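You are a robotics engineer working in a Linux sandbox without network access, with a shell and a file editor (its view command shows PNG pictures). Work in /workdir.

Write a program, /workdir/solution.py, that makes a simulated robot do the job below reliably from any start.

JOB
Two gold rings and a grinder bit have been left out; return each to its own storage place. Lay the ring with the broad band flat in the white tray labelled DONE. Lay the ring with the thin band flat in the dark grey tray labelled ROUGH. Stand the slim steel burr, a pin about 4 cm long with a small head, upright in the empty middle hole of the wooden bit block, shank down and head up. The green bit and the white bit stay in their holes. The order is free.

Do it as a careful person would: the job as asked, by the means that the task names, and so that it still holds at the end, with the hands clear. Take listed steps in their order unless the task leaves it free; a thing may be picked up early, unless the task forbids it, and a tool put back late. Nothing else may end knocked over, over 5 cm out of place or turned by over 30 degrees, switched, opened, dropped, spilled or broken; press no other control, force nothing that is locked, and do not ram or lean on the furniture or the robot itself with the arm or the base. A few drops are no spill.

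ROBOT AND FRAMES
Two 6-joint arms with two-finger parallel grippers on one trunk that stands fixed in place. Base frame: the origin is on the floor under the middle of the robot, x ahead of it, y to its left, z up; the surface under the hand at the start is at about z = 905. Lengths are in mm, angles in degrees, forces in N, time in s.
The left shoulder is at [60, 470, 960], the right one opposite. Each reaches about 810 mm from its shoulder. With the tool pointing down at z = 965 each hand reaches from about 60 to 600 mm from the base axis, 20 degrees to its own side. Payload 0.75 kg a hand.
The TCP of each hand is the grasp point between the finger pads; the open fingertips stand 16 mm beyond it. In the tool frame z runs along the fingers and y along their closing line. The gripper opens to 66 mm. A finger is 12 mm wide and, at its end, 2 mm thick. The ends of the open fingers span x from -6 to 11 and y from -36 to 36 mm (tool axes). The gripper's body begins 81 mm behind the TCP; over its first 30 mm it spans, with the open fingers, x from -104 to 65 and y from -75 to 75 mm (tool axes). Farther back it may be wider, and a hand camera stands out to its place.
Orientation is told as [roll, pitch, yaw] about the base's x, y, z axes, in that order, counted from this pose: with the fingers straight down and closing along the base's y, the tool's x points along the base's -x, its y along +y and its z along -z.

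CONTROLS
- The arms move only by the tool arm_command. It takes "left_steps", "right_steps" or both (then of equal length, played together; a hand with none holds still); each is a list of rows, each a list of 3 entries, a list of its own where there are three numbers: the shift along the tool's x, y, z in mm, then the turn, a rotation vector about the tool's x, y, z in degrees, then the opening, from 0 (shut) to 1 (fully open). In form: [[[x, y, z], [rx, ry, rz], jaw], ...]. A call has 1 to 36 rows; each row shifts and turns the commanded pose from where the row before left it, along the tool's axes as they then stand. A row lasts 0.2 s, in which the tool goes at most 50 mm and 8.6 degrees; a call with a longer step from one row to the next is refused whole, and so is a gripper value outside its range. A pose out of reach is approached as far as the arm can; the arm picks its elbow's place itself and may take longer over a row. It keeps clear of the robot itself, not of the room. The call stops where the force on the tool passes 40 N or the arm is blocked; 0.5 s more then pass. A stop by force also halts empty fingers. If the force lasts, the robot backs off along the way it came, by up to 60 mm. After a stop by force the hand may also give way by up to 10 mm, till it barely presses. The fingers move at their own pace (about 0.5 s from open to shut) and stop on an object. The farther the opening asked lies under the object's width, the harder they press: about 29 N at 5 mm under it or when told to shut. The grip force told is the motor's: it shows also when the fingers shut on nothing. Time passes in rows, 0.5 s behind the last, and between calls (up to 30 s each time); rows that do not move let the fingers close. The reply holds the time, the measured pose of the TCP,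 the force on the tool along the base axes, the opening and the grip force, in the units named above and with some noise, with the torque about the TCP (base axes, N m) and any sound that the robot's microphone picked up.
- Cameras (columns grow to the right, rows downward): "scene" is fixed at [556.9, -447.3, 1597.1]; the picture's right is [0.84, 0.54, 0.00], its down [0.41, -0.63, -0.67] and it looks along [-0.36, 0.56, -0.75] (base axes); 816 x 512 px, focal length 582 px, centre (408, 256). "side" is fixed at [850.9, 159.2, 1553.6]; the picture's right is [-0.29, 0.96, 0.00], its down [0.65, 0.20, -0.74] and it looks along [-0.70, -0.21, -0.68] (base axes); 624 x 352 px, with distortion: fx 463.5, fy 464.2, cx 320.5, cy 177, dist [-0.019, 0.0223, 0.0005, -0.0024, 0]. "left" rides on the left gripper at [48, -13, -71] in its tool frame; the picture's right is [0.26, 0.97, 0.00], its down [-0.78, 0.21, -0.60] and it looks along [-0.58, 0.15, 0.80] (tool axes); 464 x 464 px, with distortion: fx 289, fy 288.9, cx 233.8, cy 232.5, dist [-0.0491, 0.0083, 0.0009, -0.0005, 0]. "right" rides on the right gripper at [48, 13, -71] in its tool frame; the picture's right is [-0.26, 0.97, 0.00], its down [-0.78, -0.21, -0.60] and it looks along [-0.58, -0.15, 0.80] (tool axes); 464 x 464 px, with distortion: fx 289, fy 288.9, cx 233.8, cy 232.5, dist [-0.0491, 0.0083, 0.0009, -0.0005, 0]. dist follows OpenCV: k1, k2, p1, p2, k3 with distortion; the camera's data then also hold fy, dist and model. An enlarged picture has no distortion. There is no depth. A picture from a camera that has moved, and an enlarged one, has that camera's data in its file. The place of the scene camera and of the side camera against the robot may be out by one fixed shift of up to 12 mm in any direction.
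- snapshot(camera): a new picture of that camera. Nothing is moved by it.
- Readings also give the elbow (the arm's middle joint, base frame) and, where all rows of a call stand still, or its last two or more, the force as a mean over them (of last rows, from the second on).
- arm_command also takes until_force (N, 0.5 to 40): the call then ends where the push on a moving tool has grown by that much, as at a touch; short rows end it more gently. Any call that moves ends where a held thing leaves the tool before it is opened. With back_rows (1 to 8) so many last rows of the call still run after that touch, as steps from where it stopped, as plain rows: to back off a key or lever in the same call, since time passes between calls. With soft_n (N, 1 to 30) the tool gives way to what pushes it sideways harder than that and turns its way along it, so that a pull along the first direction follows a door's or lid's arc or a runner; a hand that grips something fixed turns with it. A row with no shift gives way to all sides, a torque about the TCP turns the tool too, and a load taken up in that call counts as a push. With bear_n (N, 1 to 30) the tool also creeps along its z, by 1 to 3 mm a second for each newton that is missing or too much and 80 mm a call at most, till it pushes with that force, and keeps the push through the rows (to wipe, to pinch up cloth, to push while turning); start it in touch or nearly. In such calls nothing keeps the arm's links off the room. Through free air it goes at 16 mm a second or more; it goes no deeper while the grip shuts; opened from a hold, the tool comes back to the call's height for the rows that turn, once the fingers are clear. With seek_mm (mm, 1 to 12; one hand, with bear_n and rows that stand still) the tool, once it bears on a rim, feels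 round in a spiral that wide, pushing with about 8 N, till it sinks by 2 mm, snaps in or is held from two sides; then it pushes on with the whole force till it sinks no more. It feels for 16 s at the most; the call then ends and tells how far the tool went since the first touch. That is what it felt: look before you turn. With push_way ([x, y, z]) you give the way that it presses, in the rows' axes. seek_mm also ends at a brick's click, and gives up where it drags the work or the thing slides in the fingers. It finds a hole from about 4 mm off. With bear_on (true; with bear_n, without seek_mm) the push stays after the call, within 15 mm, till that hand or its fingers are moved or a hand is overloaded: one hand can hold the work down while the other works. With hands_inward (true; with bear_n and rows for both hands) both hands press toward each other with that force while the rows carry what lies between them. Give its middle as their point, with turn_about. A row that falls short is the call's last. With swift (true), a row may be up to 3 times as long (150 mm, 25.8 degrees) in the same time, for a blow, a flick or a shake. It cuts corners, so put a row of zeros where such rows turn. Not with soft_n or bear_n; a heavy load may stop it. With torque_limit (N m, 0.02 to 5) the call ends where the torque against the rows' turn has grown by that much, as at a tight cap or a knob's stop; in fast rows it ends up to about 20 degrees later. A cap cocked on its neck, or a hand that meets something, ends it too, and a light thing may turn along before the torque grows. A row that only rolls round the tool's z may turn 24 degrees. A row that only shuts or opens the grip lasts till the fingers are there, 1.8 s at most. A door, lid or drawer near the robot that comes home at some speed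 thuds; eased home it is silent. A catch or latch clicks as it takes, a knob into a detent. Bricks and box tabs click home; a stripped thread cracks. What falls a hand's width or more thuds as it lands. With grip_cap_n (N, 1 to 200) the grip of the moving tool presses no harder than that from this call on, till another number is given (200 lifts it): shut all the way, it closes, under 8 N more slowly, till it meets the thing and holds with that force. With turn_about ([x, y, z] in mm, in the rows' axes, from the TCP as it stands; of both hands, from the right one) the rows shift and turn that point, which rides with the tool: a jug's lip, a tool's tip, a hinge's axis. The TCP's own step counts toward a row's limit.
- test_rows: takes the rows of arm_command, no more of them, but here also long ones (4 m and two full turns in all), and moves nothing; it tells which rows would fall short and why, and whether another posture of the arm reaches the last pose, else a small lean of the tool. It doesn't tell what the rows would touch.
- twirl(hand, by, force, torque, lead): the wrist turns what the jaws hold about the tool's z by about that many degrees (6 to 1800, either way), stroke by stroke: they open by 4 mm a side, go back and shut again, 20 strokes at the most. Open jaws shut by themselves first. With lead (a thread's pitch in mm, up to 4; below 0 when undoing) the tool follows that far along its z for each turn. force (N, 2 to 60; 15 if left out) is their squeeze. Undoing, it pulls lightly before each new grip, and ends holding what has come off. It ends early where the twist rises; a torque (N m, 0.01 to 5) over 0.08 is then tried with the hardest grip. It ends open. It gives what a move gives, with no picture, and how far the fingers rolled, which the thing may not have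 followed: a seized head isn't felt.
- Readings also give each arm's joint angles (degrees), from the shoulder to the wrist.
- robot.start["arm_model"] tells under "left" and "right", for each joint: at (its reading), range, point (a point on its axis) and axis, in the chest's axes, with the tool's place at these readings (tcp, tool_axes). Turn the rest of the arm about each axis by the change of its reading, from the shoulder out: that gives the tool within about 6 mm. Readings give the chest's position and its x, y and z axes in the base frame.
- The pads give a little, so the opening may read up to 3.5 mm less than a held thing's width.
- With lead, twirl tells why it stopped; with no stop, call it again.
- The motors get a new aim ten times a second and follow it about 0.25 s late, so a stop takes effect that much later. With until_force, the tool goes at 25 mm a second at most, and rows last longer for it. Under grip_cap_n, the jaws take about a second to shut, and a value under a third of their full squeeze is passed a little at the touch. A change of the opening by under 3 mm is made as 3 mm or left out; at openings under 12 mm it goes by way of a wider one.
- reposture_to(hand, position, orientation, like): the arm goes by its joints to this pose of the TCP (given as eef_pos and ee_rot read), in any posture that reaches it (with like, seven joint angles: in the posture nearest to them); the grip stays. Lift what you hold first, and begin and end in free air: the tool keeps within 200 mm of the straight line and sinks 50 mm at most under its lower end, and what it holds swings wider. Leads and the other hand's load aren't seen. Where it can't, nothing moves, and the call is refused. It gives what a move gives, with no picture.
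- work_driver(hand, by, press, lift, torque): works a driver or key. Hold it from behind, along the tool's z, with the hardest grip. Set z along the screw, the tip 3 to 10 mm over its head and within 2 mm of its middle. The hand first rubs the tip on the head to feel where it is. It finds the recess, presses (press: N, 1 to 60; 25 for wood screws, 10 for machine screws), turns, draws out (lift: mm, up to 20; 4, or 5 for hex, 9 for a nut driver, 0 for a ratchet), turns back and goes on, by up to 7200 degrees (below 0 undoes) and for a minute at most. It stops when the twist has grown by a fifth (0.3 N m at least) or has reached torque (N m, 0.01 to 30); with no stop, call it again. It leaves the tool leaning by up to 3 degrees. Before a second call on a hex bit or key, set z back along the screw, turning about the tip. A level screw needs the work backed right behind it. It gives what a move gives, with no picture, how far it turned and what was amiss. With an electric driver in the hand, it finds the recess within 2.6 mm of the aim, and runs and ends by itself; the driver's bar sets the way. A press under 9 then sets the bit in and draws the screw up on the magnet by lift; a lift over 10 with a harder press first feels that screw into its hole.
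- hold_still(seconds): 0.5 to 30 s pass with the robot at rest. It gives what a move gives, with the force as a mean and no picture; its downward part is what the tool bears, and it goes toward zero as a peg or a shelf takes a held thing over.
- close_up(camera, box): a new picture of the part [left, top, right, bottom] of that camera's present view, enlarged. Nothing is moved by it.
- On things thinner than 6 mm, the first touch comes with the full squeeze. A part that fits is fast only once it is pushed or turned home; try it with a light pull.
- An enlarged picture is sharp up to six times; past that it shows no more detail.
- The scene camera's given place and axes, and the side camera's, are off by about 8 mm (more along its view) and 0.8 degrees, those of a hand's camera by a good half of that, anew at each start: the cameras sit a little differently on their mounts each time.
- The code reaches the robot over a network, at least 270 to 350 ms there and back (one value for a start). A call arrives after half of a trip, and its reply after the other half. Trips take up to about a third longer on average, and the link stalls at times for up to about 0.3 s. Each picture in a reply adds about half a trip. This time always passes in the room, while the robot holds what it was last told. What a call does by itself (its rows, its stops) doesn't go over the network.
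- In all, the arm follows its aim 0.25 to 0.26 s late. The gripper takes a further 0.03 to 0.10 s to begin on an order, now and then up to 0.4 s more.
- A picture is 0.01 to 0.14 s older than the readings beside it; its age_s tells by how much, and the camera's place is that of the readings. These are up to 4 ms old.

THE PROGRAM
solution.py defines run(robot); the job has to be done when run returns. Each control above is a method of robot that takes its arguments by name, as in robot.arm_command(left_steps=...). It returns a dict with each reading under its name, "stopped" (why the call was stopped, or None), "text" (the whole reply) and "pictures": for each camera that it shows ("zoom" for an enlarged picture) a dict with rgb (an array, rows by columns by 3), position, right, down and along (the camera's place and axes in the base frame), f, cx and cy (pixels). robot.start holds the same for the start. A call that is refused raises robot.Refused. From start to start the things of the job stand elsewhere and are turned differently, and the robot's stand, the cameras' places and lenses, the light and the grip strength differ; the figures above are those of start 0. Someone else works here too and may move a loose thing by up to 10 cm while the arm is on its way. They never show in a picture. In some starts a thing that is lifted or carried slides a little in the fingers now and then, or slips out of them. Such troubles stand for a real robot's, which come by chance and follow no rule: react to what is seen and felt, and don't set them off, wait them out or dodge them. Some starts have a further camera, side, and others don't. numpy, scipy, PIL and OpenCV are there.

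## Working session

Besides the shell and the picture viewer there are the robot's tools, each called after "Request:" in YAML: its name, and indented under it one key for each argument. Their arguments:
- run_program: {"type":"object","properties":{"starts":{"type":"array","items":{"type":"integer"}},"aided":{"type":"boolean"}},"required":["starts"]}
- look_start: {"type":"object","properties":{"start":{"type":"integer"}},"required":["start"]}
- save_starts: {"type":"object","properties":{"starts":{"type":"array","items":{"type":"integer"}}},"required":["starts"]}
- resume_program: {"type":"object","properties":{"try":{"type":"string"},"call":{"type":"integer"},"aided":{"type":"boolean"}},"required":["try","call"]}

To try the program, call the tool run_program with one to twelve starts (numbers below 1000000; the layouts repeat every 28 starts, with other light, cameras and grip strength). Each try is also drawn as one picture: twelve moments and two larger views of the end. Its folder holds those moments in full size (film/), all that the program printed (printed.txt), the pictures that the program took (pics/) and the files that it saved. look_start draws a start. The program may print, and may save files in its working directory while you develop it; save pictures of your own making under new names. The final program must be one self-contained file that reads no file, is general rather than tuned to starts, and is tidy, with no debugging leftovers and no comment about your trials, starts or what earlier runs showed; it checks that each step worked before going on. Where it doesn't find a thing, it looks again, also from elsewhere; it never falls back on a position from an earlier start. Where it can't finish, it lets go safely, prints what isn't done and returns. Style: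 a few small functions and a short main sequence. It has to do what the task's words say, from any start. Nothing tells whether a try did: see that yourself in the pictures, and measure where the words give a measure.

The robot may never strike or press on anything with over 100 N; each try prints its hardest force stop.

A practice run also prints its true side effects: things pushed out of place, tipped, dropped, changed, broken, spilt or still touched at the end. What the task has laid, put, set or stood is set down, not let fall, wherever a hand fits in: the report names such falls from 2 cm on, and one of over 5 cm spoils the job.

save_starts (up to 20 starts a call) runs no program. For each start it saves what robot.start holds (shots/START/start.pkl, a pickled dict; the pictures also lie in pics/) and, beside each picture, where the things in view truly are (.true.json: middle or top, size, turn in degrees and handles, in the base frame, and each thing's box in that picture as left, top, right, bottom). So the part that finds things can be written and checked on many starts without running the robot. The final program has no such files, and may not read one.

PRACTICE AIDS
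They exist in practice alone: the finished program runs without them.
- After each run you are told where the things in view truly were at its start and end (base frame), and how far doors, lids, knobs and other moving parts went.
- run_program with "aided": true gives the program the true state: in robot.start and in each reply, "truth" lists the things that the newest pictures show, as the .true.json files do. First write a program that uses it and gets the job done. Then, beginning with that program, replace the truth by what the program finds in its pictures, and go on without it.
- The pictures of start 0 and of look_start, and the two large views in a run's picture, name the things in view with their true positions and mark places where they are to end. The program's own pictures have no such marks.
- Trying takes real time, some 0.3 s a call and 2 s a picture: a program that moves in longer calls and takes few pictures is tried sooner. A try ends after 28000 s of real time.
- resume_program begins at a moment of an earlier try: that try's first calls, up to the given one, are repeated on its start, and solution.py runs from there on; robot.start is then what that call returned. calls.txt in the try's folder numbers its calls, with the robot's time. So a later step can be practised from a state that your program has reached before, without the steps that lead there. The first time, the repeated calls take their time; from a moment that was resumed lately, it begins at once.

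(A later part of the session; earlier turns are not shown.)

```bash
cd /workdir; cat fin/a.py
```

```text
"""Lay two rings in their trays and stand the steel burr in the bit block.

Things are found with the hand cameras. The arms are soft and their readings rough, so heights are felt
and the last millimetres are steered by sight. Lengths are in mm and angles in degrees; joints are in radians.
"""
import itertools
from collections import namedtuple
from contextlib import suppress

import cv2
import numpy as np
from scipy.optimize import least_squares
from scipy.spatial.transform import Rotation

BENCH = 905.0                        # height of the bench top
UP = np.array([0.0, 0.0, 1.0])
DOWN_POSE = np.diag([-1.0, 1.0, -1.0])
TIP = np.array([2.5, 0.0, 16.0])     # middle of the fingers' ends, tool frame
TIP_HALF = 5.0                       # half the width of a finger's end
FULL_OPEN = 66.0
JOINTS = [0, 1, 3, 4, 5, 6]          # the readings' entries that are real joints
SHOULDER = np.eye(6)[1]              # the joint that raises and lowers the whole arm
FRICTION = np.radians([0.15, 0.80, 0.36, 0.15, 0.2, 0.15])    # how far each joint trails its command


class Trouble(Exception):
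    """A step did not work out."""


# ---------------------------------------------------------------- geometry

def unit(v):
    return v / np.linalg.norm(v, axis=-1, keepdims=True)


def turn(vector):
    """Rotation matrix of a rotation vector."""
    return cv2.Rodrigues(np.radians(np.asarray(vector, float)))[0]


def turn_of(matrix):
    return Rotation.from_matrix(matrix).as_rotvec(degrees=True)


def way(heading):
    return np.array([np.cos(np.radians(heading)), np.sin(np.radians(heading)), 0.0])


def heading_of(v):
    return np.degrees(np.arctan2(v[1], v[0]))


def wrap(angle):
    return (angle + 180) % 360 - 180


def at_height(point, height):
    return np.array([point[0], point[1], BENCH + height])


def hit(place, rays, z):
    """Where rays from a place meet a level plane."""
    return place + rays * (z - place[..., 2:]) / rays[..., 2:]


def nearest_to(lines):
    """The point nearest to some lines, each given by a point and a direction."""
    across = [np.eye(3) - np.outer(ray, ray) for _, ray in lines]
    return np.linalg.solve(sum(across), sum(a @ point for a, (point, _) in zip(across, lines)))


def grid(us, vs):
    return np.stack(np.meshgrid(us, vs, indexing="ij"), -1)


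def tool_axes(heading, lean):
    """The fingers lean from straight down toward the heading; the camera is on their rear side."""
    return turn(heading * UP) @ turn([0, -lean, 0]) @ DOWN_POSE


def angles_of(axes):
    heading = heading_of(axes[:, 1]) - 90
    return np.array([heading, np.degrees(np.arctan2(axes[:, 2] @ way(heading), -axes[2, 2]))])


def pose_at(point, height, heading, lean=0.0):
    """A pose is the fingertips' place followed by the hand's heading and lean."""
    return np.r_[at_height(point, height), heading, lean]


def lifted(pose, height):
    return pose_at(pose, max(height, pose[2] - BENCH), *pose[3:])


def between(poses, pace, swing):
    """Steps of at most `pace` mm and `swing` degrees from the first pose through the others."""
    legs = [(a, b, max(np.linalg.norm((b - a)[:3]) / pace, np.linalg.norm((b - a)[3:]) / swing))
            for a, b in zip(poses, poses[1:])]
    return np.vstack([np.linspace(a, b, int(count) + 2)[1:] for a, b, count in legs])


def finger(opening, side, margin=0.0):
    """Corners of one finger, from the fingertips' middle, in tool axes."""
    sections = (TIP_HALF, 0, 2, margin), (12, 0, 9, -20), (27, 6, 24, -62), (27, 12, 40, -80)
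    return np.array([[x * (half + margin), side * (opening / 2 + y), z] for half, inner, outer, z in sections
                     for x in (-1, 1) for y in (inner - margin, outer + margin)])


# ---------------------------------------------------------------- pictures

def camera_axes(picture):
    return Rotation.from_matrix(np.array([picture["right"], picture["down"], picture["along"]]).T).as_matrix()


class View:
    """A hand's picture, with the hand's pose and the place and axes of the camera on it."""

    def __init__(self, picture, tcp, tool, mount):
        self.rgb, self.tcp, self.tool = picture["rgb"], tcp, tool
        self.place, self.axes = tcp + tool @ mount[0], tool @ mount[1]
        self.focal = np.array([picture["f"], picture.get("fy", picture["f"])])
        self.centre = np.array([picture["cx"], picture["cy"]])
        self.k1, self.k2 = picture.get("dist", [0, 0])[:2]
        self.free = np.ones(self.rgb.shape[:2], np.uint8)

    def pixels(self, points):
        d = (points - self.place) @ self.axes
        xy = d[..., :2] / np.maximum(d[..., 2:], 1.0)
        r2 = np.minimum((xy ** 2).sum(-1, keepdims=True), 2.0)
        return self.centre + self.focal * xy * (1 + self.k1 * r2 + self.k2 * r2 ** 2)

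    def cover(self, corners):
        """The part of the picture that a convex body takes up."""
        outline = np.clip(self.pixels(corners), -2e4, 2e4).astype(np.int32)
        return cv2.fillConvexPoly(np.zeros_like(self.free), cv2.convexHull(outline), 1)

    def hide(self, corners):
        """Mask a body, given from the fingertips in tool axes."""
        self.free = self.free & ~self.cover(self.tcp + (TIP + corners) @ self.tool.T)

    def sample(self, points):
        """Colours at a grid of points, and which of them are in sight."""
        uv = np.float32(self.pixels(points) - 0.5)
        rgb = cv2.remap(np.float32(self.rgb), uv, None, cv2.INTER_LINEAR, borderMode=cv2.BORDER_REPLICATE)
        return rgb, cv2.remap(self.free, uv, None, cv2.INTER_NEAREST) > 0


class Plan:
    """A view redrawn on a plane; unless told otherwise it is level, with rows along x and columns along y."""

    def __init__(self, view, middle, half, step, ways=np.eye(3)[:2]):
        half = np.broadcast_to(half, 2)
        self.middle, self.step, self.ways, self.origin = middle, step, ways, middle - half @ ways
        self.points = self.point(grid(*[np.arange(int(2 * h / step) + 1) for h in half]))
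        self.rgb, self.seen = view.sample(self.points)
        self.log = np.log(self.rgb + 8)

    def point(self, index):
        return self.origin + np.asarray(index) * self.step @ self.ways


def facing(view, middle, along, half, step=0.1):
    """A plan that faces the camera, with its rows running along a direction in space."""
    return Plan(view, middle, half, step, np.array([along, unit(np.cross(along, middle - view.place))]))


def blur(image, sigma):
    return cv2.GaussianBlur(np.asarray(image, np.float32), (0, 0), sigma)


def shrink(mask, radius):
    return cv2.erode(mask.astype(np.uint8), np.ones((2 * radius + 1,) * 2, np.uint8)) > 0


def peak(scores):
    """Sub-pixel index and value of a map's highest point."""
    index = np.array(np.unravel_index(np.argmax(scores), scores.shape))
    top, fine = scores[tuple(index)], index.astype(float)
    for axis, step in enumerate(np.eye(scores.ndim, dtype=int)):
        if 0 < index[axis] < scores.shape[axis] - 1:
            low, high = scores[tuple(index - step)], scores[tuple(index + step)]
            fine[axis] += 0.5 * (high - low) / max(2 * top - low - high, 1e-9)
    return fine, top


# ---------------------------------------------------------------- the arms

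class Chain:
    """Kinematics of one arm in the frame of its readings."""

    def __init__(self, start, name):
        model, chest = start["arm_model"][name], np.array(start["chest position"])
        self.home = np.radians(np.array(model["at"])[JOINTS])
        self.limits = np.radians(np.array(model["range"])[JOINTS])
        self.points = np.array(model["point"])[JOINTS] + chest
        self.axes = unit(np.array(model["axis"])[JOINTS])
        self.tcp = np.array(model["tcp"]) + chest
        self.tool = Rotation.from_matrix(np.array(model["tool_axes"]).T).as_matrix()

    def pose(self, joints):
        """TCP, tool axes and Jacobian."""
        rot, shift, axes, points = np.eye(3), np.zeros(3), [], []
        for axis, point, angle in zip(self.axes, self.points, joints - self.home):
            axes.append(rot @ axis)
            points.append(rot @ point + shift)
            rot = rot @ cv2.Rodrigues(axis * angle)[0]
            shift = points[-1] - rot @ point
        tcp, axes = rot @ self.tcp + shift, np.array(axes)
        return tcp, rot @ self.tool, np.vstack([np.cross(axes, tcp - np.array(points)).T, axes.T])

    def solve(self, tcp, axes, joints):
        """The posture nearest to `joints` that has this pose, or None."""
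        for _ in range(25):
            now, now_axes, jacobian = self.pose(joints)
            error = np.r_[tcp - now, np.radians(turn_of(axes @ now_axes.T))]
            if np.abs(error * [1, 1, 1, 300, 300, 300]).max() < 0.01:
                return joints
            step = np.linalg.lstsq(jacobian, error, rcond=None)[0]
            joints = joints + step / max(1.0, np.abs(step).max() / 0.3)
        return None

    def easy(self, joints):
        """Is the posture well inside the ranges, with neither elbow nor wrist straight?"""
        spare = np.minimum(joints - self.limits[:, 0], self.limits[:, 1] - joints)
        return np.degrees(spare).min() > 4 and np.degrees(joints[[2, 4]]).min() > 18


class Hand:
    """One arm with its camera. Places are those of the fingertips, corrected by the calibration."""

    def __init__(self, robot, name):
        self.robot, self.name, self.side = robot, name, 1 if name == "left" else -1
        self.chain = Chain(robot.start, name)
        self.shoulder = self.chain.points[1]
        self.bias, self.offset = np.eye(3), np.zeros(3)      # turn and shift from the readings to the bench
        self.drift = np.zeros(3)                             # shift from the readings to the last picture's data
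        self.sag, self.play = np.zeros(6), FRICTION          # what each joint lacks by weight and by friction
        self.read(robot.start)
        self.commanded, self.angles, self.aim, self.jaw = (self.tcp, DOWN_POSE), np.zeros(2), self.joints, FULL_OPEN
        self.picture = robot.start["pictures"][name]
        self.mount = self.given_mount = (self.read_axes.T @ (self.picture["position"] - self.tcp),
                                         self.read_axes.T @ camera_axes(self.picture))

    def call(self, control, **arguments):
        try:
            return getattr(self.robot, control)(**arguments)
        except self.robot.Refused as refusal:
            raise Trouble(f"{control} was refused: {refusal}") from None

    def read(self, reply):
        self.tcp = np.array(reply[self.name + "_eef_pos"])
        self.read_axes = Rotation.from_euler("xyz", reply[self.name + "_ee_rot"], degrees=True).as_matrix() @ DOWN_POSE
        self.joints = np.radians(np.array(reply[self.name + "_joint angles"])[JOINTS])
        self.opening = reply[self.name + "_opening"]

    @property
    def axes(self):
        return self.bias @ self.read_axes

    @property
    def tip(self):
        return self.tcp + self.drift + self.offset + self.axes @ TIP

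    @property
    def pose(self):
        return np.r_[self.tip, self.angles]

    @property
    def holding(self):
        return self.jaw == 0 and self.opening > 0.7

    @property
    def shoulder_motion(self):
        """How the TCP shifts and turns with the shoulder."""
        return self.chain.pose(self.joints)[2] @ SHOULDER

    def posture(self, tip, axes, near):
        return self.chain.solve(tip - self.drift - self.offset - axes @ TIP, self.bias.T @ axes, near)

    def present_posture(self):
        return self.posture(self.tip, self.axes, self.joints)

    def route(self, poses):
        """The present posture and those that follow for these poses, as far as they are in reach."""
        path = [self.present_posture()]
        for pose in poses:
            joints = self.posture(pose[:3], tool_axes(*pose[3:]), path[-1])
            if joints is None:
                break
            path.append(joints)

    def reaches(self, *poses):
        steps = between([self.pose, *poses], 60.0, 12.0)
        path = self.route(steps)
        return len(path) > len(steps) and all(map(self.chain.easy, path[2:]))

    def rows(self, postures):
        """The rows that lead through these postures, each with the pose that it commands."""
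        tcp, axes = self.commanded
        for goal, goal_axes, _ in map(self.chain.pose, postures):
            count = int(max(np.linalg.norm(goal - tcp) / 45, np.linalg.norm(turn_of(axes.T @ goal_axes)) / 8)) + 1
            for left in range(count, 0, -1):
                shift, spin = axes.T @ (goal - tcp) / left, turn_of(axes.T @ goal_axes) / left
                tcp, axes = tcp + axes @ shift, axes @ turn(spin)
                yield [shift.tolist(), spin.tolist(), self.jaw / FULL_OPEN], (tcp, axes)

    def send(self, postures):
        rows = list(self.rows(postures))
        for start in range(0, len(rows), 36):
            steps, poses = zip(*rows[start:start + 36])
            reply = self.call("arm_command", **{self.name + "_steps": list(steps)})
            self.read(reply)
            self.commanded = poses[-1]
            if reply["stopped"]:
                self.commanded, self.aim = (self.tcp, self.read_axes), self.joints
                self.angles = self.angles + wrap(angles_of(self.axes) - self.angles)
                raise Trouble(f"the {self.name} arm {reply['stopped']}")

    def move(self, goal, pace=30.0):
        """A straight move through free air. Each joint is led by what it trails, which the move also learns."""
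        steps = between([self.pose, goal], pace, 5.5)
        path = self.route(steps)
        if len(path) <= len(steps):
            raise Trouble(f"the {self.name} arm does not reach {goal[:3].round()}")
        ways = np.clip(np.degrees(np.diff(path, axis=0)) * len(steps) / 0.15, -1, 1)
        led = list(path[1:] + self.sag + ways * self.play)
        self.angles, self.aim = goal[3:], path[-1] + self.sag
        self.send(led + [led[-1], self.aim])
        miss = path[-1] - self.present_posture()
        self.sag = np.clip(self.sag + 0.3 * miss, -0.03, 0.03)
        self.play = np.clip(self.play + 0.3 * miss * ways[-1], 0.5 * FRICTION, 1.8 * FRICTION)

    def shift(self, by, pace):
        self.move(self.pose + np.r_[by, 0, 0], pace)

    def nod(self, level):
        """Rise to a level by the shoulder alone, so that friction keeps the other joints put."""
        rate = self.shoulder_motion[2]
        step, lead = (level - self.tip[2]) / rate, np.sign(rate) * self.play
        self.aim = self.aim + SHOULDER * (self.present_posture() + self.sag + step - self.aim)
        self.send([self.aim + SHOULDER * (lead - left * step) for left in (0.75, 0.5, 0.25, 0, 0)] + [self.aim])

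    def touch(self, level, step=2.5, depth=15.0):
        """Sink by the shoulder in short steps until the hand rests on something, or is `depth` under the level.

        Friction also halts the arm for some steps, so a halt must last longer at the outset and high over the level.
        """
        down = -SHOULDER / self.shoulder_motion[2]
        lead, lowest, still = np.sign(down) * self.play, self.tip[2], -2
        self.aim = self.aim - lead / 2
        while self.tip[2] > level - depth and still < np.interp(self.tip[2] - level, [1.5, 4.5], [2, 6]):
            self.aim = self.aim + step * down
            self.send([self.aim + lead] * 2)
            lowest, still = (self.tip[2], 0) if self.tip[2] < lowest - 0.4 * step else (lowest, still + 1)

    def grip(self, opening):
        self.jaw = opening
        self.send([self.aim] * 3)

    def reading_of(self, picture):
        """The TCP and the tool's axes when a picture was taken."""
        tool = camera_axes(picture) @ self.given_mount[1].T
        return picture["position"] - tool @ self.given_mount[0], tool

    def view_of(self, picture):
        """The picture with its camera placed by the calibration and the fingers masked."""
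        tcp, tool = self.reading_of(picture)
        view = View(picture, tcp + self.offset, self.bias @ tool, self.mount)
        for side in (-1, 1):
            view.hide(finger(self.opening, side, 0.6))
        return view

    def shoot(self, box=None):
        reply = self.call("close_up", camera=self.name, box=box) if box else self.call("snapshot", camera=self.name)
        picture = reply["pictures"]["zoom" if box else self.name]
        self.drift = self.reading_of(picture)[0] - self.tcp
        return picture

    def close_up(self, point, half):
        """A view that shows `half` mm to each side of the point."""
        whole = View(self.picture, self.tip - self.axes @ TIP, self.axes, self.mount)
        size, distance = np.array(whole.rgb.shape[1::-1]), (point - whole.place) @ whole.axes[:, 2]
        reach = np.clip(half * whole.focal[0] / distance, size.min() / 12, size.min() / 2)
        middle = np.clip(whole.pixels(point), reach, size - reach)
        return self.view_of(self.shoot(np.r_[middle - reach, middle + reach].round().astype(int).tolist()))


# ---------------------------------------------------------------- calibration

def calibrate_mount(hand, views):
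    """Place the camera in the tool frame by where it sees the fingertips, which alone are dark in all views."""
    flat = grid(np.arange(-25, 25, 0.1), np.arange(-55, 55, 0.1))
    points = np.concatenate([flat, np.full_like(flat[..., :1], TIP[2])], -1)
    grey = np.max([view.sample(view.tcp + points @ view.tool.T)[0].mean(-1) for view in views], 0)
    dark, lines = grey < np.percentile(grey, [5, 60]) @ [0.65, 0.35], []
    for side in (-1, 1):
        _, labels, sizes, _ = cv2.connectedComponentsWithStats(np.uint8(dark & (side * flat[..., 1] > 10)))
        own = points[labels == 1 + np.argmax(sizes[1:, cv2.CC_STAT_AREA])]
        corner = own[np.argmax(own @ [1, -0.6 * side, 0])]
        lines.append((TIP + [TIP_HALF, side * hand.opening / 2, 0], unit(corner - hand.mount[0])))
    hand.mount = nearest_to(lines), hand.mount[1]


def texture(view):
    """The bench's fine pattern, seen from above, and where that is valid."""
    plan = Plan(view, [400, 0, BENCH], (200, 500), 1.0)
    grey = plan.log.mean(-1)
    near = np.linalg.norm(plan.points - view.place, axis=-1) < 1.5 * (view.place[2] - BENCH)
    valid = shrink(plan.seen & near & (grey > np.median(grey[plan.seen & near]) - 0.7), 3)
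    fine = blur(grey, 1.2) - blur(grey * valid, 7) / (blur(valid, 7) + 1e-3)
    return plan, np.clip(fine, -0.04, 0.04) * valid, valid


def matches(one_texture, other_texture, half=18, reach=22):
    """Pairs of plan points at which two textures show the same patch."""
    (plan, one, valid), (_, other, other_valid) = one_texture, other_texture
    both, edge, pairs = valid & other_valid, half + reach, []
    for i, j in itertools.product(*[range(edge, n - edge, 12) for n in one.shape]):
        patch, around = (np.s_[i - size:i + size, j - size:j + size] for size in (half, edge))
        if both[patch].mean() > 0.85:
            index, score = peak(cv2.matchTemplate(other[around], one[patch], cv2.TM_CCOEFF_NORMED))
            if score > 0.55:
                pairs.append([plan.point([i, j]), plan.point(index - reach + [i, j])])
    return np.array(pairs).reshape(-1, 2, 3)


def calibrate_bias(hand, views):
    """Find how the hand is turned against its readings: the bench must look alike from all places."""
    textures = [texture(view) for view in views]
    links = [(i, j, matches(textures[i], textures[j])) for i, j in itertools.combinations(range(len(views)), 2)]

    def errors(x):
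        bias, height, own = x[:3], x[3], x[4:].reshape(-1, 6)    # each view may be off by a little of its own

        def on_bench(k, points):
            view, rot = views[k], turn(bias + own[k, :3])
            place = view.tcp + rot @ (view.place - view.tcp) + own[k, 3:] + height * UP
            return hit(place, (points - view.place) @ rot.T, BENCH)[:, :2]

        gaps = np.vstack([on_bench(i, pairs[:, 0]) - on_bench(j, pairs[:, 1]) for i, j, pairs in links]).ravel()
        gaps = np.sign(gaps) * np.sqrt(np.log1p((gaps / 0.6) ** 2))
        return np.r_[gaps, bias / 4, height / 8, (own / [0.2, 0.2, 0.2, 0.6, 0.6, 0.6]).ravel()]

    hand.bias = turn(least_squares(errors, np.zeros(4 + 6 * len(views))).x[:3]) @ hand.bias
```

```bash
cd /workdir; cat fin/b.py
```

```text
# ---------------------------------------------------------------- matching shapes

Thing = namedtuple("Thing", "score place heading trait", defaults=[0.0, 0.0])    # trait: a ring's band, a tray's shade


def best(things):
    return max(things, key=lambda thing: thing.score)


def apart(one, other):
    return np.linalg.norm((one.place - other.place)[:2])


def stroke(points, weight=1.0):
    """Line segments through some points and their mirror images: rows of start, end and weight."""
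    z = np.array(points, float) @ [1, 1j]
    return np.array([[a, b, weight] for line in (z, z.conj()) for a, b in zip(line, line[1:])])


def oblong(x, y, cut):
    return stroke([(x, 0), (x, y - cut), (x - cut, y), (cut - x, y), (-x, y - cut), (-x, 0)])


def spots(reach, step):
    return grid(*[np.arange(-(reach // step), reach // step + 1) * step] * 2)


def slab(half, heading, reach, step):
    return blur(np.all(np.abs(spots(reach, step) @ turn(heading * UP)[:2, :2]) < half, -1), 1)


def edges(plan, sigma, faint):
    """Edge strength (0 to 1) with the doubled direction as its phase."""
    smooth = blur(plan.log, sigma / plan.step)
    square = ((np.gradient(smooth, axis=0) + 1j * np.gradient(smooth, axis=1)) ** 2).mean(-1) / plan.step ** 2
    return square / (np.abs(square) + faint ** 2) * shrink(plan.seen, int(2 * sigma / plan.step) + 1)


def excess(plan, channel, other):
    """By how much one colour outweighs another more than it does on the bench."""
    ratio = plan.log[..., channel] - plan.log[..., other]
    return (ratio - np.median(ratio[plan.seen] if plan.seen.any() else ratio)) * plan.seen


def greenness(plan):
    return np.minimum(excess(plan, 1, 0), excess(plan, 1, 2))


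def correlate(image, kernel):
    return cv2.filter2D(np.float32(image), -1, np.float32(kernel), borderType=cv2.BORDER_CONSTANT)


def follow(field, outline, heading, step):
    """For each point of a plan, how well the edges follow an outline laid there."""
    ends, weights = outline[:, :2] * np.exp(1j * np.radians(heading)) / step, outline[:, 2].real
    radius = int(np.abs(ends).max()) + 2
    kernel = np.zeros((2 * radius + 1,) * 2, complex)
    for (a, b), weight in zip(ends, weights):
        points = np.linspace(a, b, int(2 * abs(b - a)) + 2)
        index = (np.round([points.real, points.imag]) + radius).astype(int)
        np.add.at(kernel, tuple(index), -weight * (b - a) ** 2 / abs(b - a) / len(points))
    kernel /= np.abs(ends[:, 1] - ends[:, 0]) @ np.maximum(weights, 0)
    return correlate(field.real, kernel.real) + correlate(field.imag, kernel.imag)


def likeness(image, shape, window, faint):
    """For each point of an image, its correlation with a shape laid there; contrast under `faint` counts less."""
    window = window / window.sum()
    shape = shape - (shape * window).sum()
    spread = np.abs(correlate(image ** 2, window) - correlate(image, window) ** 2)
    return correlate(image, shape * window) / np.sqrt((shape ** 2 * window).sum() * (spread + faint ** 2))


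def summits(plan, scores, within, headings=(0,), count=1):
    """The best few places near a plan's middle, out of one score map for each heading."""
    things, near = [], np.all(np.abs(plan.points - plan.middle)[..., :2] < within, -1)
    for _ in range(count):
        index, score = peak(np.where(near, scores, -1))
        things.append(Thing(score, plan.point(index[1:]), np.interp(index[0], range(len(headings)), headings)))
        near &= np.linalg.norm(plan.points - things[-1].place, axis=-1) > 40
    return things


# ---------------------------------------------------------------- seeing the things

BLOCK_TOP, BIT_MIDDLE, TRAY_FLOOR = 20.0, 43.0, 3.0
TRAY_RIM, BLOCK_EDGE = oblong(69, 49, 6), oblong(45, 20, 1)
HOLE = np.vstack([stroke([1.75 * way(angle)[:2] for angle in np.linspace(0, 100, 9)])]    # the near rim
                 + [stroke([(1.2, y), (-0.5, y)], 0.3) for y in (0.3, 0.9)])              # the shaded far wall
HEAD = np.array([(6.8, 1.5), (8.8, 2.6), (11.5, 3.0), (15, 2.3), (19, 0.4)])
BURR = np.vstack([stroke(HEAD, 1.3), stroke([(-19, 1.5), (6.8, 1.5)]), stroke([(-19, 0), (-19, 1.3)], 4)]
                 + [stroke(HEAD * [1, k], 0.3) for k in (0.25, 0.5, 0.75)]                # the flutes
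                 + [stroke([(21 * end, y), (30 * end, y)], -0.5) for end in (-1, 1) for y in (0.7, 1.5)])
SHANK_END = np.vstack([stroke([(-4, 1.5), (-0.3, 1.5)]), stroke([(-0.1, 1.3), (0.35, 0.5), (0.35, 0)], 2),
                       stroke([(1.2, 1.5), (4, 1.5)], -1)])
HEAD_FLANKS = np.split(stroke([(-7, 2.0), (-4, 2.8), (-0.5, 3.0), (3, 2.5), (6, 1.4)]), 2)


def trays_in(view, around, within):
    plan, headings = Plan(view, at_height(around, 15), within + 110, 2.0), range(-3, 184, 3)
    field, calm = edges(plan, 1.6, 0.015), 1 - blur(np.abs(edges(plan, 2.0, 0.05)), 20)
    trays = summits(plan, [follow(field, TRAY_RIM, h, plan.step) * calm for h in headings], within, headings, 2)
    light = plan.log.mean(-1) + 5 * excess(plan, 0, 2)      # the grey tray is darker and bluer than the white one

    def shade(tray):
        out = np.max(np.abs((plan.points - tray.place) @ turn(tray.heading * UP))[..., :2] - [70, 50], -1)
        return np.median(light[plan.seen & (out < -20)]) - np.median(light[plan.seen & (out > 10) & (out < 70)])

    return [tray._replace(trait=shade(tray)) for tray in trays if tray.score > 0.35]


def blocks_in(view, around, within):
    """A wooden oblong under the green bit, heading toward that bit."""
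    plan = Plan(view, at_height(around, BIT_MIDDLE), within + 50, 1.0)
    green = summits(plan, [blur(greenness(plan), 1.5)], within + 35)[0]
    plan, headings = Plan(view, at_height(green.place, BLOCK_TOP), 130, 1.5), range(-4, 185, 4)
    wood, field = np.clip(excess(plan, 0, 1) / 0.25, 0, 1), edges(plan, 1.3, 0.02)
    scores = [likeness(wood, slab((46, 22), h, 90, plan.step), slab((75, 50), h, 90, plan.step), 0.1)
              * follow(field, BLOCK_EDGE, h, plan.step) for h in headings]
    block = summits(plan, scores, 42, headings)[0]
    heading = block.heading + 180 * ((green.place - block.place) @ way(block.heading) < 0)
    return [block._replace(heading=heading)] if green.score > 0.2 and block.score > 0.25 else []


def rings_in(view, around, within):
    plan = Plan(view, at_height(around, 2.5), within + 20, 0.8)
    radius = np.linalg.norm(spots(17, plan.step), axis=-1)
    scores = likeness(blur(excess(plan, 0, 2), 1), blur(np.abs(radius - 8.7) < 1.5, 1), radius < 17, 0.02)
    return [ring for ring in summits(plan, [scores], within, count=3) if ring.score > 0.45]


def rods_in(view, around, within):
    """Short thin things that have no colour, as the burr."""
    plan, headings = Plan(view, at_height(around, 2), within + 35, 1.0), range(-10, 191, 10)
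    grey = np.uint8(plan.log.mean(-1) * 45)
    mark = np.minimum(cv2.absdiff(grey, cv2.medianBlur(grey, 15)) / 45, 0.25) * shrink(plan.seen, 2)
    plain = 1 - np.clip(blur(np.abs(excess(plan, 0, 2)), 3) - 0.1, 0, 0.5)
    scores = [plain * likeness(mark, slab((19, 2), h, 35, plan.step), slab((32, 8), h, 35, plan.step), 0.01)
              for h in headings]
    return [rod for rod in summits(plan, scores, within, headings, 4) if rod.score > 0.55]


def ring_at(view, around, within):
    """Match the gold shape that a flat ring has from this side, for bands of various heights."""
    plan, bands = Plan(view, around, within + 18, 0.25), np.arange(3.0, 7.1, 0.5)
    slant, flat = (around - view.place)[:2] / (view.place - around)[2], spots(18, plan.step)
    hoops = {z: np.abs(np.linalg.norm(flat - z * slant, axis=-1) - 9.2) < 0.7 for z in np.arange(0.25, 7, 0.25)}
    shapes = [np.any([hoop for z, hoop in hoops.items() if z < band], 0) for band in bands]
    gold = -np.expm1(-excess(plan, 0, 2)) * plan.rgb[..., 0]
    gold, *shapes = (np.dstack(np.gradient(blur(image, 2))) for image in [gold] + shapes)
    scores = [np.pad(cv2.matchTemplate(gold, shape, cv2.TM_CCORR_NORMED), len(flat) // 2) for shape in shapes]
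    score, place, band, _ = summits(plan, scores, within, bands)[0]
    return Thing(score, place, trait=band)


def ring_in(view, guess, within):
    """The best match at any distance, as the camera's height over the ring is known only roughly."""
    ray = best(ring_at(view, guess.place + z * UP, within) for z in (-12, 3, 18)).place - view.place
    return best(ring_at(view, hit(view.place, ray, BENCH + z), 6) for z in range(-24, 34, 3))


def burr_in(view, guess, within, turns=range(-15, 16, 3), step=0.25):
    """Match the outline of the lying burr, heading toward its head."""
    plan, headings = Plan(view, at_height(guess.place, 2.4), within + 24, step), guess.heading + np.array(turns)
    field = edges(plan, step, 0.1)
    burr = summits(plan, [follow(field, BURR, h, step) for h in headings], within, headings)[0]
    return burr._replace(place=at_height(burr.place, 0))


def confirmed(view, burr):
    """Rims and hems may fit the outline too, but the burr's head tapers both ways and has bench on both sides."""
    axes = turn(burr.heading * UP)
    plan = Plan(view, at_height(burr.place, 2.4), (25, 10), 0.15, axes.T[:2])
    x, y, _ = np.moveaxis((plan.points - plan.middle) @ axes, -1, 0)
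    head = (np.abs(x - 12.5) < 6.5) & (np.abs(y) < 3.5)
    taper = min((edges(plan, 0.15, 0.2).imag * np.sign((x - 12) * y))[head].mean(), 0.13)
    unlike = np.abs(np.median(plan.log[y > 6], 0) - np.median(plan.log[y < -6], 0)).max()
    return burr._replace(score=(burr.score + 2 * taper - 0.1 * unlike) * (taper > 0.04))


def burrs_in(view, guess, within):
    """Look for the burr in any heading."""
    rod = burr_in(view, guess, within, range(0, 360, 5), 0.35)
    burr = best(confirmed(view, burr_in(view, rod._replace(heading=rod.heading + flip), 8)) for flip in (0, 180))
    return [burr] if burr.score > 0.68 else []


def middle_hole(view, block):
    """Roughly where the block's middle hole is seen, going by the green bit beside it."""
    beside = 30 * way(block.heading) + (BIT_MIDDLE - BLOCK_TOP) * UP
    green = at_height(block.place, BLOCK_TOP) + beside
    plan = facing(view, green, UP, 60, 0.5)
    bit = slab((8, 3), 0, 14, plan.step)
    index, score = peak(correlate(np.clip(greenness(plan), 0, 0.4), bit - bit.mean()) / bit.sum())
    if score < 0.1:
        raise Trouble("the green bit is not in sight")
    ray = unit(plan.point(index) - view.place)
    return view.place + ray * ((green - view.place) @ ray) - beside


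def hole_in(view, around, within):
    plan = Plan(view, around, within + 3, 0.1)
    scores = follow(edges(plan, 0.15, 0.12), HOLE, heading_of(view.place - around), plan.step)
    return summits(plan, [scores], within)[0]


def hole_by_size(view, hole, heading):
    """Slide the hole along its line of sight till the block's shape has the size that it has in the picture."""
    corners = np.array(list(itertools.product((-44.2, 44.2), (-19.5, 19.5), (-BLOCK_TOP, 0))))
    red, ray = np.log((view.rgb[..., 0] + 8.0) / (view.rgb[..., 1] + 8.0)), unit(hole - view.place)
    wood = (np.clip((red - np.percentile(red[view.free > 0], 25)) / 0.25, 0, 1) - 0.5) * view.free

    def overlap(option):
        farther, turned = option
        return (view.cover(hole + farther * ray + corners @ turn((heading + turned) * UP).T) * wood).sum()

    return hole + ray * max(itertools.product(range(-45, 46), range(-12, 13, 3)), key=overlap)[0]


def shank_end_in(view, end, shank, within):
    """Where the held burr's shank ends, from the fingertips in tool axes."""
    plan = facing(view, view.tcp + view.tool @ (TIP + end), view.tool @ shank, np.add(within, 5))
    index, score = peak(follow(edges(plan, 0.12, 0.2), SHANK_END, 0, plan.step)[50:-50, 50:-50])
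    return Thing(score, view.tool.T @ (plan.point(index + 50) - view.tcp) - TIP)


def head_above(view, hole):
    """How well the burr's grey head shows, by both its flanks, where it is when the burr stands in this hole."""
    plan = facing(view, hole + 24 * UP, UP, (16, 13), 0.15)
    field = edges(plan, 0.25, 0.1)
    scores = [np.min([follow(field, flank, 0, plan.step / size) for flank in HEAD_FLANKS], 0) for size in (0.9, 1, 1.1)]
    grey = np.abs(blur(plan.log[..., 0] - plan.log[..., 2], 10)) < 0.35
    return (np.max(scores, 0) * grey)[60:-60, 30:-30].max()
```

```bash
cd /workdir; sed -n 1,330p fin/c.py
```

```text
# ---------------------------------------------------------------- planning

HIGH, LOW = 70.0, 35.0               # fingertip heights that clear everything, and all but the bits
SLANT = -38.0                        # lean of the grasp from which the burr can be turned upright
OPENINGS = {"ring": 34.0, "burr": 22.0}
WIDTHS = {"ring": (14.0, 22.0), "burr": (0.7, 3.5)}         # the opening reads between these in a good grip
BOXES = {"tray": [(68, 0, 2, 50, 16), (-68, 0, 2, 50, 16), (0, 48, 70, 2, 16), (0, -48, 70, 2, 16)],
         "block": [(0, 0, 45, 20, 20), (30, 0, 5, 5, 52), (-30, 0, 5, 5, 52)],
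         "ring": [(0, 0, 10, 10, 6)], "burr": [(0, 0, 19, 3, 6)]}        # middle, half size and top of each part
BODY = np.array([(x, y, -91) for x in (-33, 0, 37) for y in np.linspace(-78, 78, 14)]    # the gripper's underside
                + [(x, y, z) for y in np.linspace(-31, 31, 6) for x, z in
                   ((64, -87), (50, -87), (-55, -105), (-75, -112), (-95, -118), (-104, -134), (-112, -150))])


def kind(name):
    return name.split()[-1]


def room(poses, opening, things):
    """The least gap between the hand and these things."""
    fingers = [finger(opening, side).reshape(4, 4, 3) for side in (-1, 1)]
    body = np.vstack([BODY] + [np.linspace(f[k], f[k + 1], 6).reshape(-1, 3) for f in fingers for k in range(3)])
    points, gaps = np.vstack([pose[:3] + body @ tool_axes(*pose[3:]).T for pose in poses]), [100.0]
    for name, thing in things.items():
        local = (points - at_height(thing.place, 0)) @ turn(thing.heading * UP)
        for x, y, half_x, half_y, top in BOXES[kind(name)]:
            gaps.append(np.max(np.c_[np.abs(local[:, :2] - [x, y]) - [half_x, half_y], local[:, 2] - top], 1).min())
    return min(gaps)


def choices(hand, options, opening, things, least, over=HIGH):
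    """Of some (cost, pose) options, those that leave the least gap asked for and are in reach, the best first."""
    rated = [(cost, room([goal], opening, things), goal) for cost, goal in options]
    for _, gap, goal in sorted(rated, key=lambda r: r[0] + 3 * max(0.0, least + 12 - r[1])):
        if gap > least and hand.reaches(lifted(goal, over), goal):
            yield goal


def first(goals, purpose):
    goal = next(goals, None)
    if goal is None:
        raise Trouble(f"no way was found to {purpose}")
    return goal


def outward(hand, point):
    return heading_of(point - hand.shoulder)


def grasp_pose(point, heading, lean, height=0.0):
    """The pose in which the fingers' lowest part is at this point."""
    height += TIP_HALF * abs(np.sin(np.radians(lean)))
    return pose_at(point + way(heading) * np.clip(lean / 8.5, -4.5, 4.5), height, heading, lean)


def grasps(hand, point, headings, leans):
    """Options for a grasp; an upright hand that faces away from its shoulder costs least."""
    ahead = outward(hand, point)
    return [(abs(lean) + abs(wrap(heading - ahead)) / 15, grasp_pose(point, ahead + wrap(heading - ahead), lean))
            for heading in headings for lean in leans]


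def rise(hand, height=HIGH):
    if hand.tip[2] < BENCH + height - 5:
        above = lifted(hand.pose, height)
        if len(hand.route([above])) < 2:
            above[:3] -= 40 * way(outward(hand, hand.tip))
        hand.move(above, 10.0)


def travel(hand, goal, height=HIGH, pace=30.0):
    """Up to a safe height, across, and down to the goal."""
    rise(hand, height)
    hand.move(lifted(goal, height), pace)
    if goal[2] < BENCH + height:
        hand.move(goal, 10.0)


# ---------------------------------------------------------------- finding

SURVEY = np.array([(200, 270, 0), (350, 330, 0), (350, 130, 0), (200, 70, 0), (300, 75, -40)])    # x, y, heading
FINDERS = {"tray": trays_in, "block": blocks_in, "ring": rings_in, "burr": rods_in}
TRAY_OF = {"broad ring": "white tray", "thin ring": "grey tray"}
PAIRS = ("white tray", "grey tray"), ("broad ring", "thin ring")        # the first has the greater trait


def look_at(hand, name, guess):
    """Bring the camera near to where a thing is thought to be; gives what is seen there of its kind."""
    short, height = (55, 120) if kind(name) == "tray" else (90, HIGH)
    ahead, far = outward(hand, guess.place), np.linalg.norm((guess.place - hand.shoulder)[:2])
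    rise(hand)
    hand.jaw = FULL_OPEN
    travel(hand, pose_at(hand.shoulder + min(far - short, 520) * way(ahead), height, ahead))
    if kind(name) == "tray":
        return trays_in(hand.view_of(hand.shoot()), guess.place, 100)
    if kind(name) == "ring":
        ring = ring_in(hand.close_up(guess.place, 45), guess, 30)
        return [ring] if ring.score > 0.55 else []
    if name == "burr":
        return burrs_in(hand.close_up(guess.place, 55), guess, 30)
    view = hand.close_up(at_height(guess.place, 25), 75)
    return [b._replace(trait=head_above(view, middle_hole(view, b))) for b in blocks_in(view, guess.place, 30)]


class Cell:
    """The two hands, of which one works at a time, and what is known of the things."""

    def __init__(self, robot):
        self.hands, self.active = [Hand(robot, "left"), Hand(robot, "right")], None
        self.held, self.held_from = None, None
        self.things, self.seen_by = {}, {}
        self.surveys, self.views, self.old_leads = 0, [], []

    def park(self, but=None):
        for hand in self.hands:
            if hand is not but and self.active in (None, hand):
                travel(hand, pose_at([260, 380 * hand.side], 170, 0))

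    def take(self, hand):
        """Park the other hand and let this one work."""
        self.park(but=hand)
        self.active, hand.offset = hand, np.zeros(3)
        return hand

    def others(self, name):
        return {other: thing for other, thing in self.things.items() if other != name}

    def nearest_hand(self, *places):
        return min(self.hands, key=lambda hand: max(np.linalg.norm(place - hand.shoulder) for place in places))

    def place_of(self, name):
        return (self.things.get(name) or self.find(name)).place

    def survey(self):
        """Photograph the bench with both hands, each time from other places; the first time, calibrate them."""
        self.views, aside = [], 25 * way(137 * self.surveys) * (self.surveys > 0)
        for hand in self.hands:
            rise(self.take(hand))
            hand.jaw, pictures = FULL_OPEN, []
            for x, y, heading in SURVEY * [1, hand.side, hand.side] + aside:
                travel(hand, pose_at([x, y], 170, heading))
                pictures.append(hand.shoot())
            if self.surveys == 0:
                calibrate_mount(hand, [hand.view_of(picture) for picture in pictures])
                calibrate_bias(hand, [hand.view_of(picture) for picture in pictures[:4]])
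            self.views += [hand.view_of(picture) for picture in pictures]
        self.surveys += 1

    def is_new(self, name, thing):
        """Is this something else than the other known things of its kind?"""
        size = 80 if kind(name) == "tray" else 30
        return all(apart(thing, other) > size for key, other in self.others(name).items() if kind(key) == kind(name))

    def leads(self, name):
        """The likeliest few places of a thing, going by the last survey; those that came up before count less."""
        def promise(thing):
            return thing.score - 0.08 * sum(key == name and apart(thing, old) < 30 for key, old in self.old_leads)

        found, leads = [], []
        for view in self.views:
            found += FINDERS[kind(name)](view, np.array([370, view.place[1]]), np.array([160, 230]))
        for thing in sorted(found, key=promise, reverse=True):
            if len(leads) < 4 and self.is_new(name, thing) and all(apart(thing, lead) > 30 for lead in leads):
                leads.append(thing._replace(place=at_height(thing.place, 0)))
        self.old_leads += [(name, lead) for lead in leads]
        return leads

    def guesses(self, name):
        """Where to look for a thing: where it was last, then where new surveys lead."""
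        yield from [self.things.pop(name)] if name in self.things else self.leads(name)
        for _ in range(2):
            self.survey()
            yield from self.leads(name)

    def find(self, name, hand=None):
        """See a thing afresh and from near by, looking for it elsewhere if it has gone."""
        for guess in self.guesses(name):
            for thing in look_at(self.take(hand or self.nearest_hand(guess.place)), name, guess):
                if self.is_new(name, thing):
                    self.things[name], self.seen_by[name] = thing._replace(place=at_height(thing.place, 0)), self.active
                    self.tell_apart()
                    return self.things[name]
        raise Trouble(f"the {name} is nowhere to be seen")

    def tell_apart(self):
        """Of a pair, the traits tell which is which."""
        for one, other in PAIRS:
            if {one, other} <= self.things.keys() and self.things[one].trait < self.things[other].trait:
                for known in (self.things, self.seen_by):
                    known[one], known[other] = known[other], known[one]
                raise Trouble(f"what was taken for the {one} is the {other}")

    def find_with_neighbours(self, name, hand=None):
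        """The hands place things a little differently, so what stands close must be seen by the same one."""
        thing, hand = self.find(name, hand), self.active
        for other, neighbour in self.others(name).items():
            if kind(other) in ("tray", "block") and apart(thing, neighbour) < 130 and self.seen_by[other] is not hand:
                self.find(other, hand)
        return thing

    def sight(self, hand, name, within):
        """Measure a ring or the burr again from the pose of the grasp."""
        match, size, least = (burr_in, 22, 0.44) if name == "burr" else (ring_in, 14, 0.55)
        guess = self.things[name]
        view = hand.close_up(guess.place, within + size)
        thing = match(view, guess, within)
        if thing.score < least:
            raise Trouble(f"the {name} is not lying where it was")
        self.things[name] = thing._replace(place=hit(view.place, thing.place - view.place, BENCH), trait=guess.trait)
        return self.things[name]


# ---------------------------------------------------------------- handling

def straddle(cell, hand, name, goal):
    """Rest the open fingers on both sides of a thing, correcting by sight; gives the pose of the grasp."""
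    turned, lean = goal[3] - cell.things[name].heading, goal[4]
    thing = cell.sight(hand, name, 25.0)
    hand.grip(OPENINGS[kind(name)])
    for height in (14.0, 6.0, 6.0, 6.0, 6.0):
        hand.move(grasp_pose(thing.place, thing.heading + turned, lean, height), 6.0)
        hand.touch(goal[2])
        if abs(hand.tip[2] - goal[2]) > 12:
            raise Trouble(f"the fingers do not find the surface beside the {name}")
        hand.offset = hand.offset + (goal[2] - hand.tip[2]) * UP
        thing = cell.sight(hand, name, 10.0)
        goal = grasp_pose(thing.place, thing.heading + turned, lean)
        along, across, _ = np.abs((hand.tip - goal[:3]) @ turn(goal[3] * UP))
        if along < (1.2 if lean == SLANT else 2.0) and across < 3.0:
            return goal
        hand.nod(hand.tip[2] + 6.0)
    raise Trouble(f"the fingers do not settle beside the {name}")


def pick(cell, hand, name, goal):
    travel(cell.take(hand), lifted(goal, HIGH))
    goal = straddle(cell, hand, name, goal)
    hand.grip(0.0)
    least, most = WIDTHS[kind(name)]
    if not least < hand.opening < most:
        hand.grip(OPENINGS[kind(name)])
        raise Trouble(f"the {name} was not gripped")
    cell.held, cell.held_from = name, goal


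def let_go(cell, hand, place, opening):
    name, cell.held = cell.held, None
    cell.things[name] = cell.things[name]._replace(place=at_height(place, 0))
    hand.grip(opening)


def put_down(cell, hand, goal):
    """Carry the held thing to the goal, low unless something is in the way; lower it till it rests, and let go."""
    steps = between([lifted(hand.pose, LOW), lifted(goal, LOW)], 15.0, 15.0)
    height = LOW if room(steps, hand.opening, cell.others(cell.held)) > 10 else HIGH
    travel(hand, lifted(goal, goal[2] - BENCH + 17.0), height, 15.0)
    hand.touch(goal[2])
    if abs(hand.tip[2] - goal[2]) > 10:
        raise Trouble(f"the {cell.held} does not come to rest where it should")
    let_go(cell, hand, hand.tip, OPENINGS[kind(cell.held)] - 4.0)
    hand.move(lifted(hand.pose, LOW), 10.0)


def free_hand(cell, hand):
    """Put back what is still held or, failing that, lower it where the hand is; then let go."""
    with suppress(Trouble):
        if cell.held and hand.holding:
            travel(hand, lifted(cell.held_from, HIGH), pace=15.0)
            put_down(cell, hand, cell.held_from)
    with suppress(Trouble):
        if cell.held and hand.holding:
            hand.touch(BENCH)
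    with suppress(Trouble):
        if cell.held:
            let_go(cell, hand, hand.tip, OPENINGS[kind(cell.held)])


# ---------------------------------------------------------------- the rings

def lies_in(cell, ring, tray):
    if ring not in cell.things or tray not in cell.things:
        return False
    ring, tray = cell.things[ring], cell.things[tray]
    return bool(np.all(np.abs((ring.place - tray.place) @ turn(tray.heading * UP))[:2] < [60, 40]))


def tray_pose(cell, hand, ring):
    """Where the hand sets the ring down: as near its tray's middle and as upright as it can."""
    tray, options = cell.things[TRAY_OF[ring]], []
    for x, y, lean in itertools.product((-32, -16, 0, 16, 32), (-12, 0, 12), (0.0, 12.0, 24.0, 36.0)):
        spot = tray.place + turn(tray.heading * UP) @ [x, y, 0]
        options.append((np.hypot(x, y) / 3 + lean, grasp_pose(spot, outward(hand, spot), lean, TRAY_FLOOR)))
    return first(choices(hand, options, OPENINGS["ring"], cell.others(ring), 3.0), f"reach into the {TRAY_OF[ring]}")


def bring_ring(cell, ring):
    """Carry a ring to its tray; true if it is seen lying there already."""
    tray = TRAY_OF[ring]
    hand = cell.nearest_hand(cell.place_of(ring), cell.place_of(tray))
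    cell.find(tray, hand)
    cell.find_with_neighbours(ring, hand)
    if lies_in(cell, ring, tray):
        return True
    goal = tray_pose(cell, cell.take(hand), ring)
    options = grasps(hand, cell.things[ring].place, range(0, 360, 15), (0.0, 12.0, 24.0))
    grasp = first(choices(hand, options, OPENINGS["ring"], cell.others(ring), -3.0), f"grasp the {ring}")
    pick(cell, hand, ring, grasp)
    put_down(cell, hand, goal)
    return False


def lay_ring(cell, ring):
    """Bring a ring a step nearer to lying alone in its tray; true once it is seen there."""
    for stray in TRAY_OF.keys() - {ring}:
        if lies_in(cell, stray, TRAY_OF[ring]):
            bring_ring(cell, stray)
    return bring_ring(cell, ring)


# ---------------------------------------------------------------- the burr

def slanted_grasp(cell, burr, least):
    """The right hand's grasp from which a burr can be turned upright, or None."""
    options = grasps(cell.hands[1], burr.place, [burr.heading], [SLANT])
    return next(choices(cell.hands[1], options, OPENINGS["burr"], cell.others("burr"), least), None)


def handy_lies(cell):
```

```bash
cd /workdir; sed -n 331,700p fin/c.py
```

```text
    """Ways for the burr to lie in which it can be taken at a slant even if it rolls a little, the nearest first."""
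    burr, right = cell.things["burr"], cell.hands[1]
    lies = [Thing(0, at_height((x, y), 0), heading)
            for x, y, heading in itertools.product(range(320, 421, 20), range(-380, 1, 20), range(0, 360, 20))]
    for lie in sorted(lies, key=lambda lie: apart(lie, burr) + abs(wrap(lie.heading - burr.heading))):
        rolled = [Thing(0, lie.place + 15 * way(outward(right, lie.place)), lie.heading + off) for off in (0, -15, 15)]
        clear = room([pose_at(lie.place, 0, lie.heading + 90)], 40.0, cell.others("burr")) > 15
        if clear and all(slanted_grasp(cell, other, 15.0) is not None for other in rolled):
            yield lie


def reposition_burr(cell, hand):
    """Lay the burr where the right hand has the reach and the room to take it at a slant."""
    burr, others = cell.things["burr"], cell.others("burr")
    options = grasps(hand, burr.place, [burr.heading, burr.heading + 180], (0.0, 12.0, -12.0, 24.0, -24.0))
    grasp = first(choices(hand, options, OPENINGS["burr"], others, -3.0), "grasp the burr")
    ways = (grasps(hand, lie.place, [lie.heading + grasp[3] - burr.heading], [grasp[4]]) for lie in handy_lies(cell))
    goals = (goal for options in ways for goal in choices(hand, options, OPENINGS["burr"], others, 10.0))
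    goal = first(goals, "lay the burr within reach")
    pick(cell, hand, "burr", grasp)
    put_down(cell, hand, goal)


class Pin:
    """The held burr: its shank's direction and end, from the fingertips in tool axes."""

    def __init__(self, hand, burr):
        self.hand, between_pads = hand, [1, 0, 1]
        self.shank = unit(hand.axes.T @ -(way(burr.heading) + 0.05 * UP) * between_pads)
        self.end = hand.axes.T @ (burr.place + 1.5 * UP - 19 * way(burr.heading) - hand.tip) * between_pads
        self.lean = np.degrees(np.arctan2(self.shank[0], self.shank[2])) + 2.0

    @property
    def point(self):
        return self.hand.tip + self.hand.axes @ self.end

    @property
    def corners(self):
        flank = np.cross(self.shank, [0, 1, 0])
        return np.array([self.end + along * self.shank + x * flank + [0, y, 0]
                         for along in (0.4, -20) for x in (-1.5, 1.5) for y in (-2, 2)])

    def measure(self, within, view=None):
        found = shank_end_in(view or self.hand.close_up(self.point, 13.0), self.end, self.shank, within)
        if found.score < 0.45:
            raise Trouble("the burr's shank is not where it should be")
        self.end = found.place

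    def end_shows(self):
        return shank_end_in(self.hand.close_up(self.point, 12.0), self.end, self.shank, (1.2, 2.5)).score > 0.6

    def pose(self, point, heading):
        """The hand's pose in which the burr is upright with its end at this point."""
        return np.r_[point - tool_axes(heading, self.lean) @ self.end, heading, self.lean]

    def level(self, z):
        """The fingertips' level when the end is at this one."""
        return z + self.hand.tip[2] - self.point[2]

    def landing(self, z):
        """Where the end comes down when the shoulder alone moves."""
        return hit(self.point, np.cross(self.hand.shoulder_motion[3:], self.point - self.hand.shoulder), z)


def see_hole(hand, pin, around, within):
    """Find the hole, and measure the shank's end anew if it is in the same picture; gives the view as well."""
    view = hand.close_up(around, within + 5)
    if np.linalg.norm(pin.point - around) < within:
        pin.measure((1.5, 1.5), view)
    view.hide(pin.corners)
    hole = hole_in(view, around, within)
    if hole.score < 0.42:
        raise Trouble("the block's empty hole is not in sight")
    return hole.place, view


def gauge_hole(hand, pin, block, heading):
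    """Sight the hole, tell its distance by the block's size, then feel the block's top beside it."""
    hole = middle_hole(hand.close_up(at_height(block.place, 35), 85), block)
    for height in (45.0, 20.0):
        hand.move(pin.pose(hole + height * UP, heading), 12.0)
        hole, _ = see_hole(hand, pin, hole, 16.0)
    hole = hole_by_size(hand.view_of(hand.shoot()), hole, block.heading)
    pin.measure((6.0, 2.0))
    hand.move(pin.pose(hole + 6 * way(heading + 90) + 10 * UP, heading), 5.0)
    hand.touch(pin.level(hole[2]), 1.5, 6.0)
    if pin.point[2] < hole[2] - 6.0:
        raise Trouble("the burr does not find the block's top")
    hole[2] = pin.point[2]
    hand.nod(pin.level(hole[2] + 8.0))
    return see_hole(hand, pin, hole, 18.0)[0]


def line_up(hand, pin, hole, aside):
    """Bring the shank's end by sight to where it will come down in the hole; gives the hole as last seen."""
    for _ in range(10):
        if pin.point[2] < hole[2] + 3.5:
            hand.nod(pin.level(hole[2] + 6.0))
        hole, view = see_hole(hand, pin, hole, 9.0)
        miss = pin.landing(hole[2]) - hole - aside
        if np.linalg.norm(miss) < 0.4:
            break
        hand.shift((hole[2] + 6.0 - pin.point[2]) * UP - miss, 3.0)
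    return hole, view


def slip_in(hand, pin, hole, heading):
    """Line the shank up over the hole and lower it, again and again till it is felt and seen to go in."""
    start, across, tops = hole, pin.end[1], []
    for beyond in (0.0, 0.0, 0.6, -0.6, 0.0, 1.2, -1.2, 0.3, -0.3):
        hole, view = line_up(hand, pin, hole, beyond * way(heading))
        if np.linalg.norm(hole - start) > 15 or abs(pin.end[1] - across) > 0.6:
            raise Trouble("the block or the burr is being pushed askew")
        hand.touch(pin.level(hole[2]), 1.5, 5.0)
        if not pin.end_shows() and pin.point[2] < hole[2] - 3.5:
            return hole
        tops.append(pin.point[2])
        hole = hit(view.place, hole - view.place, np.mean(tops[-3:]))
    raise Trouble("the burr does not go into the hole")


def heading_at_block(cell, hand, pin):
    """The hand comes from a long side of the block, between the bits, and best askew to its own arm."""
    block, options = cell.things["block"], []
    hole, ahead = at_height(block.place, BLOCK_TOP), outward(hand, block.place)
    for side, off in itertools.product((-90, 90), range(-35, 36, 5)):
        askew = wrap(block.heading + side + off - ahead)
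        options.append((abs(off) / 2 + max(0, 45 - abs(askew)) / 2 + abs(askew) / 30, pin.pose(hole, ahead + askew)))
    return first(choices(hand, options, 13.0, cell.others("burr"), 1.0, HIGH + 15), "reach the hole")[3]


def insert_burr(cell, hand, grasp):
    pick(cell, hand, "burr", grasp)
    pin, block = Pin(hand, cell.things["burr"]), cell.things["block"]
    hand.move(lifted(hand.pose, 25.0), 8.0)
    pin.measure((7.0, 4.0))
    hand.offset = np.zeros(3)
    heading = heading_at_block(cell, hand, pin)
    travel(hand, pin.pose(at_height(block.place, BLOCK_TOP + 45), heading), HIGH + 5, 12.0)
    hole = slip_in(hand, pin, gauge_hole(hand, pin, block, heading), heading)
    let_go(cell, hand, hole, 13.0)
    hand.shift(5 * UP - 18 * way(heading), 5.0)


def stand_burr(cell):
    """Bring the burr a step nearer to standing in the block; true once it is seen there."""
    right = cell.hands[1]
    block = cell.find("block", right)
    if block.trait > 0.45 and apart(block, cell.things.get("burr", block)) < 40:
        return True
    burr, hand = cell.find_with_neighbours("burr"), cell.seen_by["burr"]
    grasp = slanted_grasp(cell, burr, 5.0) if hand is right else None
    if grasp is None:
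        reposition_burr(cell, hand)
    else:
        insert_burr(cell, right, grasp)
    return False


# ---------------------------------------------------------------- the job

GOALS = {"the broad ring lying in the white tray": lambda cell: lay_ring(cell, "broad ring"),
         "the thin ring lying in the grey tray": lambda cell: lay_ring(cell, "thin ring"),
         "the burr standing in the block": stand_burr}


def attempt(cell, step, *arguments):
    """Take a step and give its result; if it does not work out, say why and free the hand."""
    try:
        return step(cell, *arguments)
    except Trouble as trouble:
        print(f"Note: {trouble}.")
        free_hand(cell, cell.active)
        return None


def achieve(cell, goal):
    return any(attempt(cell, GOALS[goal]) for _ in range(6))


def run(robot):
    cell = Cell(robot)
    for name in (*TRAY_OF.values(), *TRAY_OF, "block", "burr"):
        attempt(cell, Cell.find, name)
    for goal in GOALS:
        achieve(cell, goal)
    undone = [goal for goal in GOALS if not achieve(cell, goal)]    # a last look at each, mending what has not held
    attempt(cell, Cell.park)
    for goal in undone:
        print(f"Not done: {goal}.")
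```

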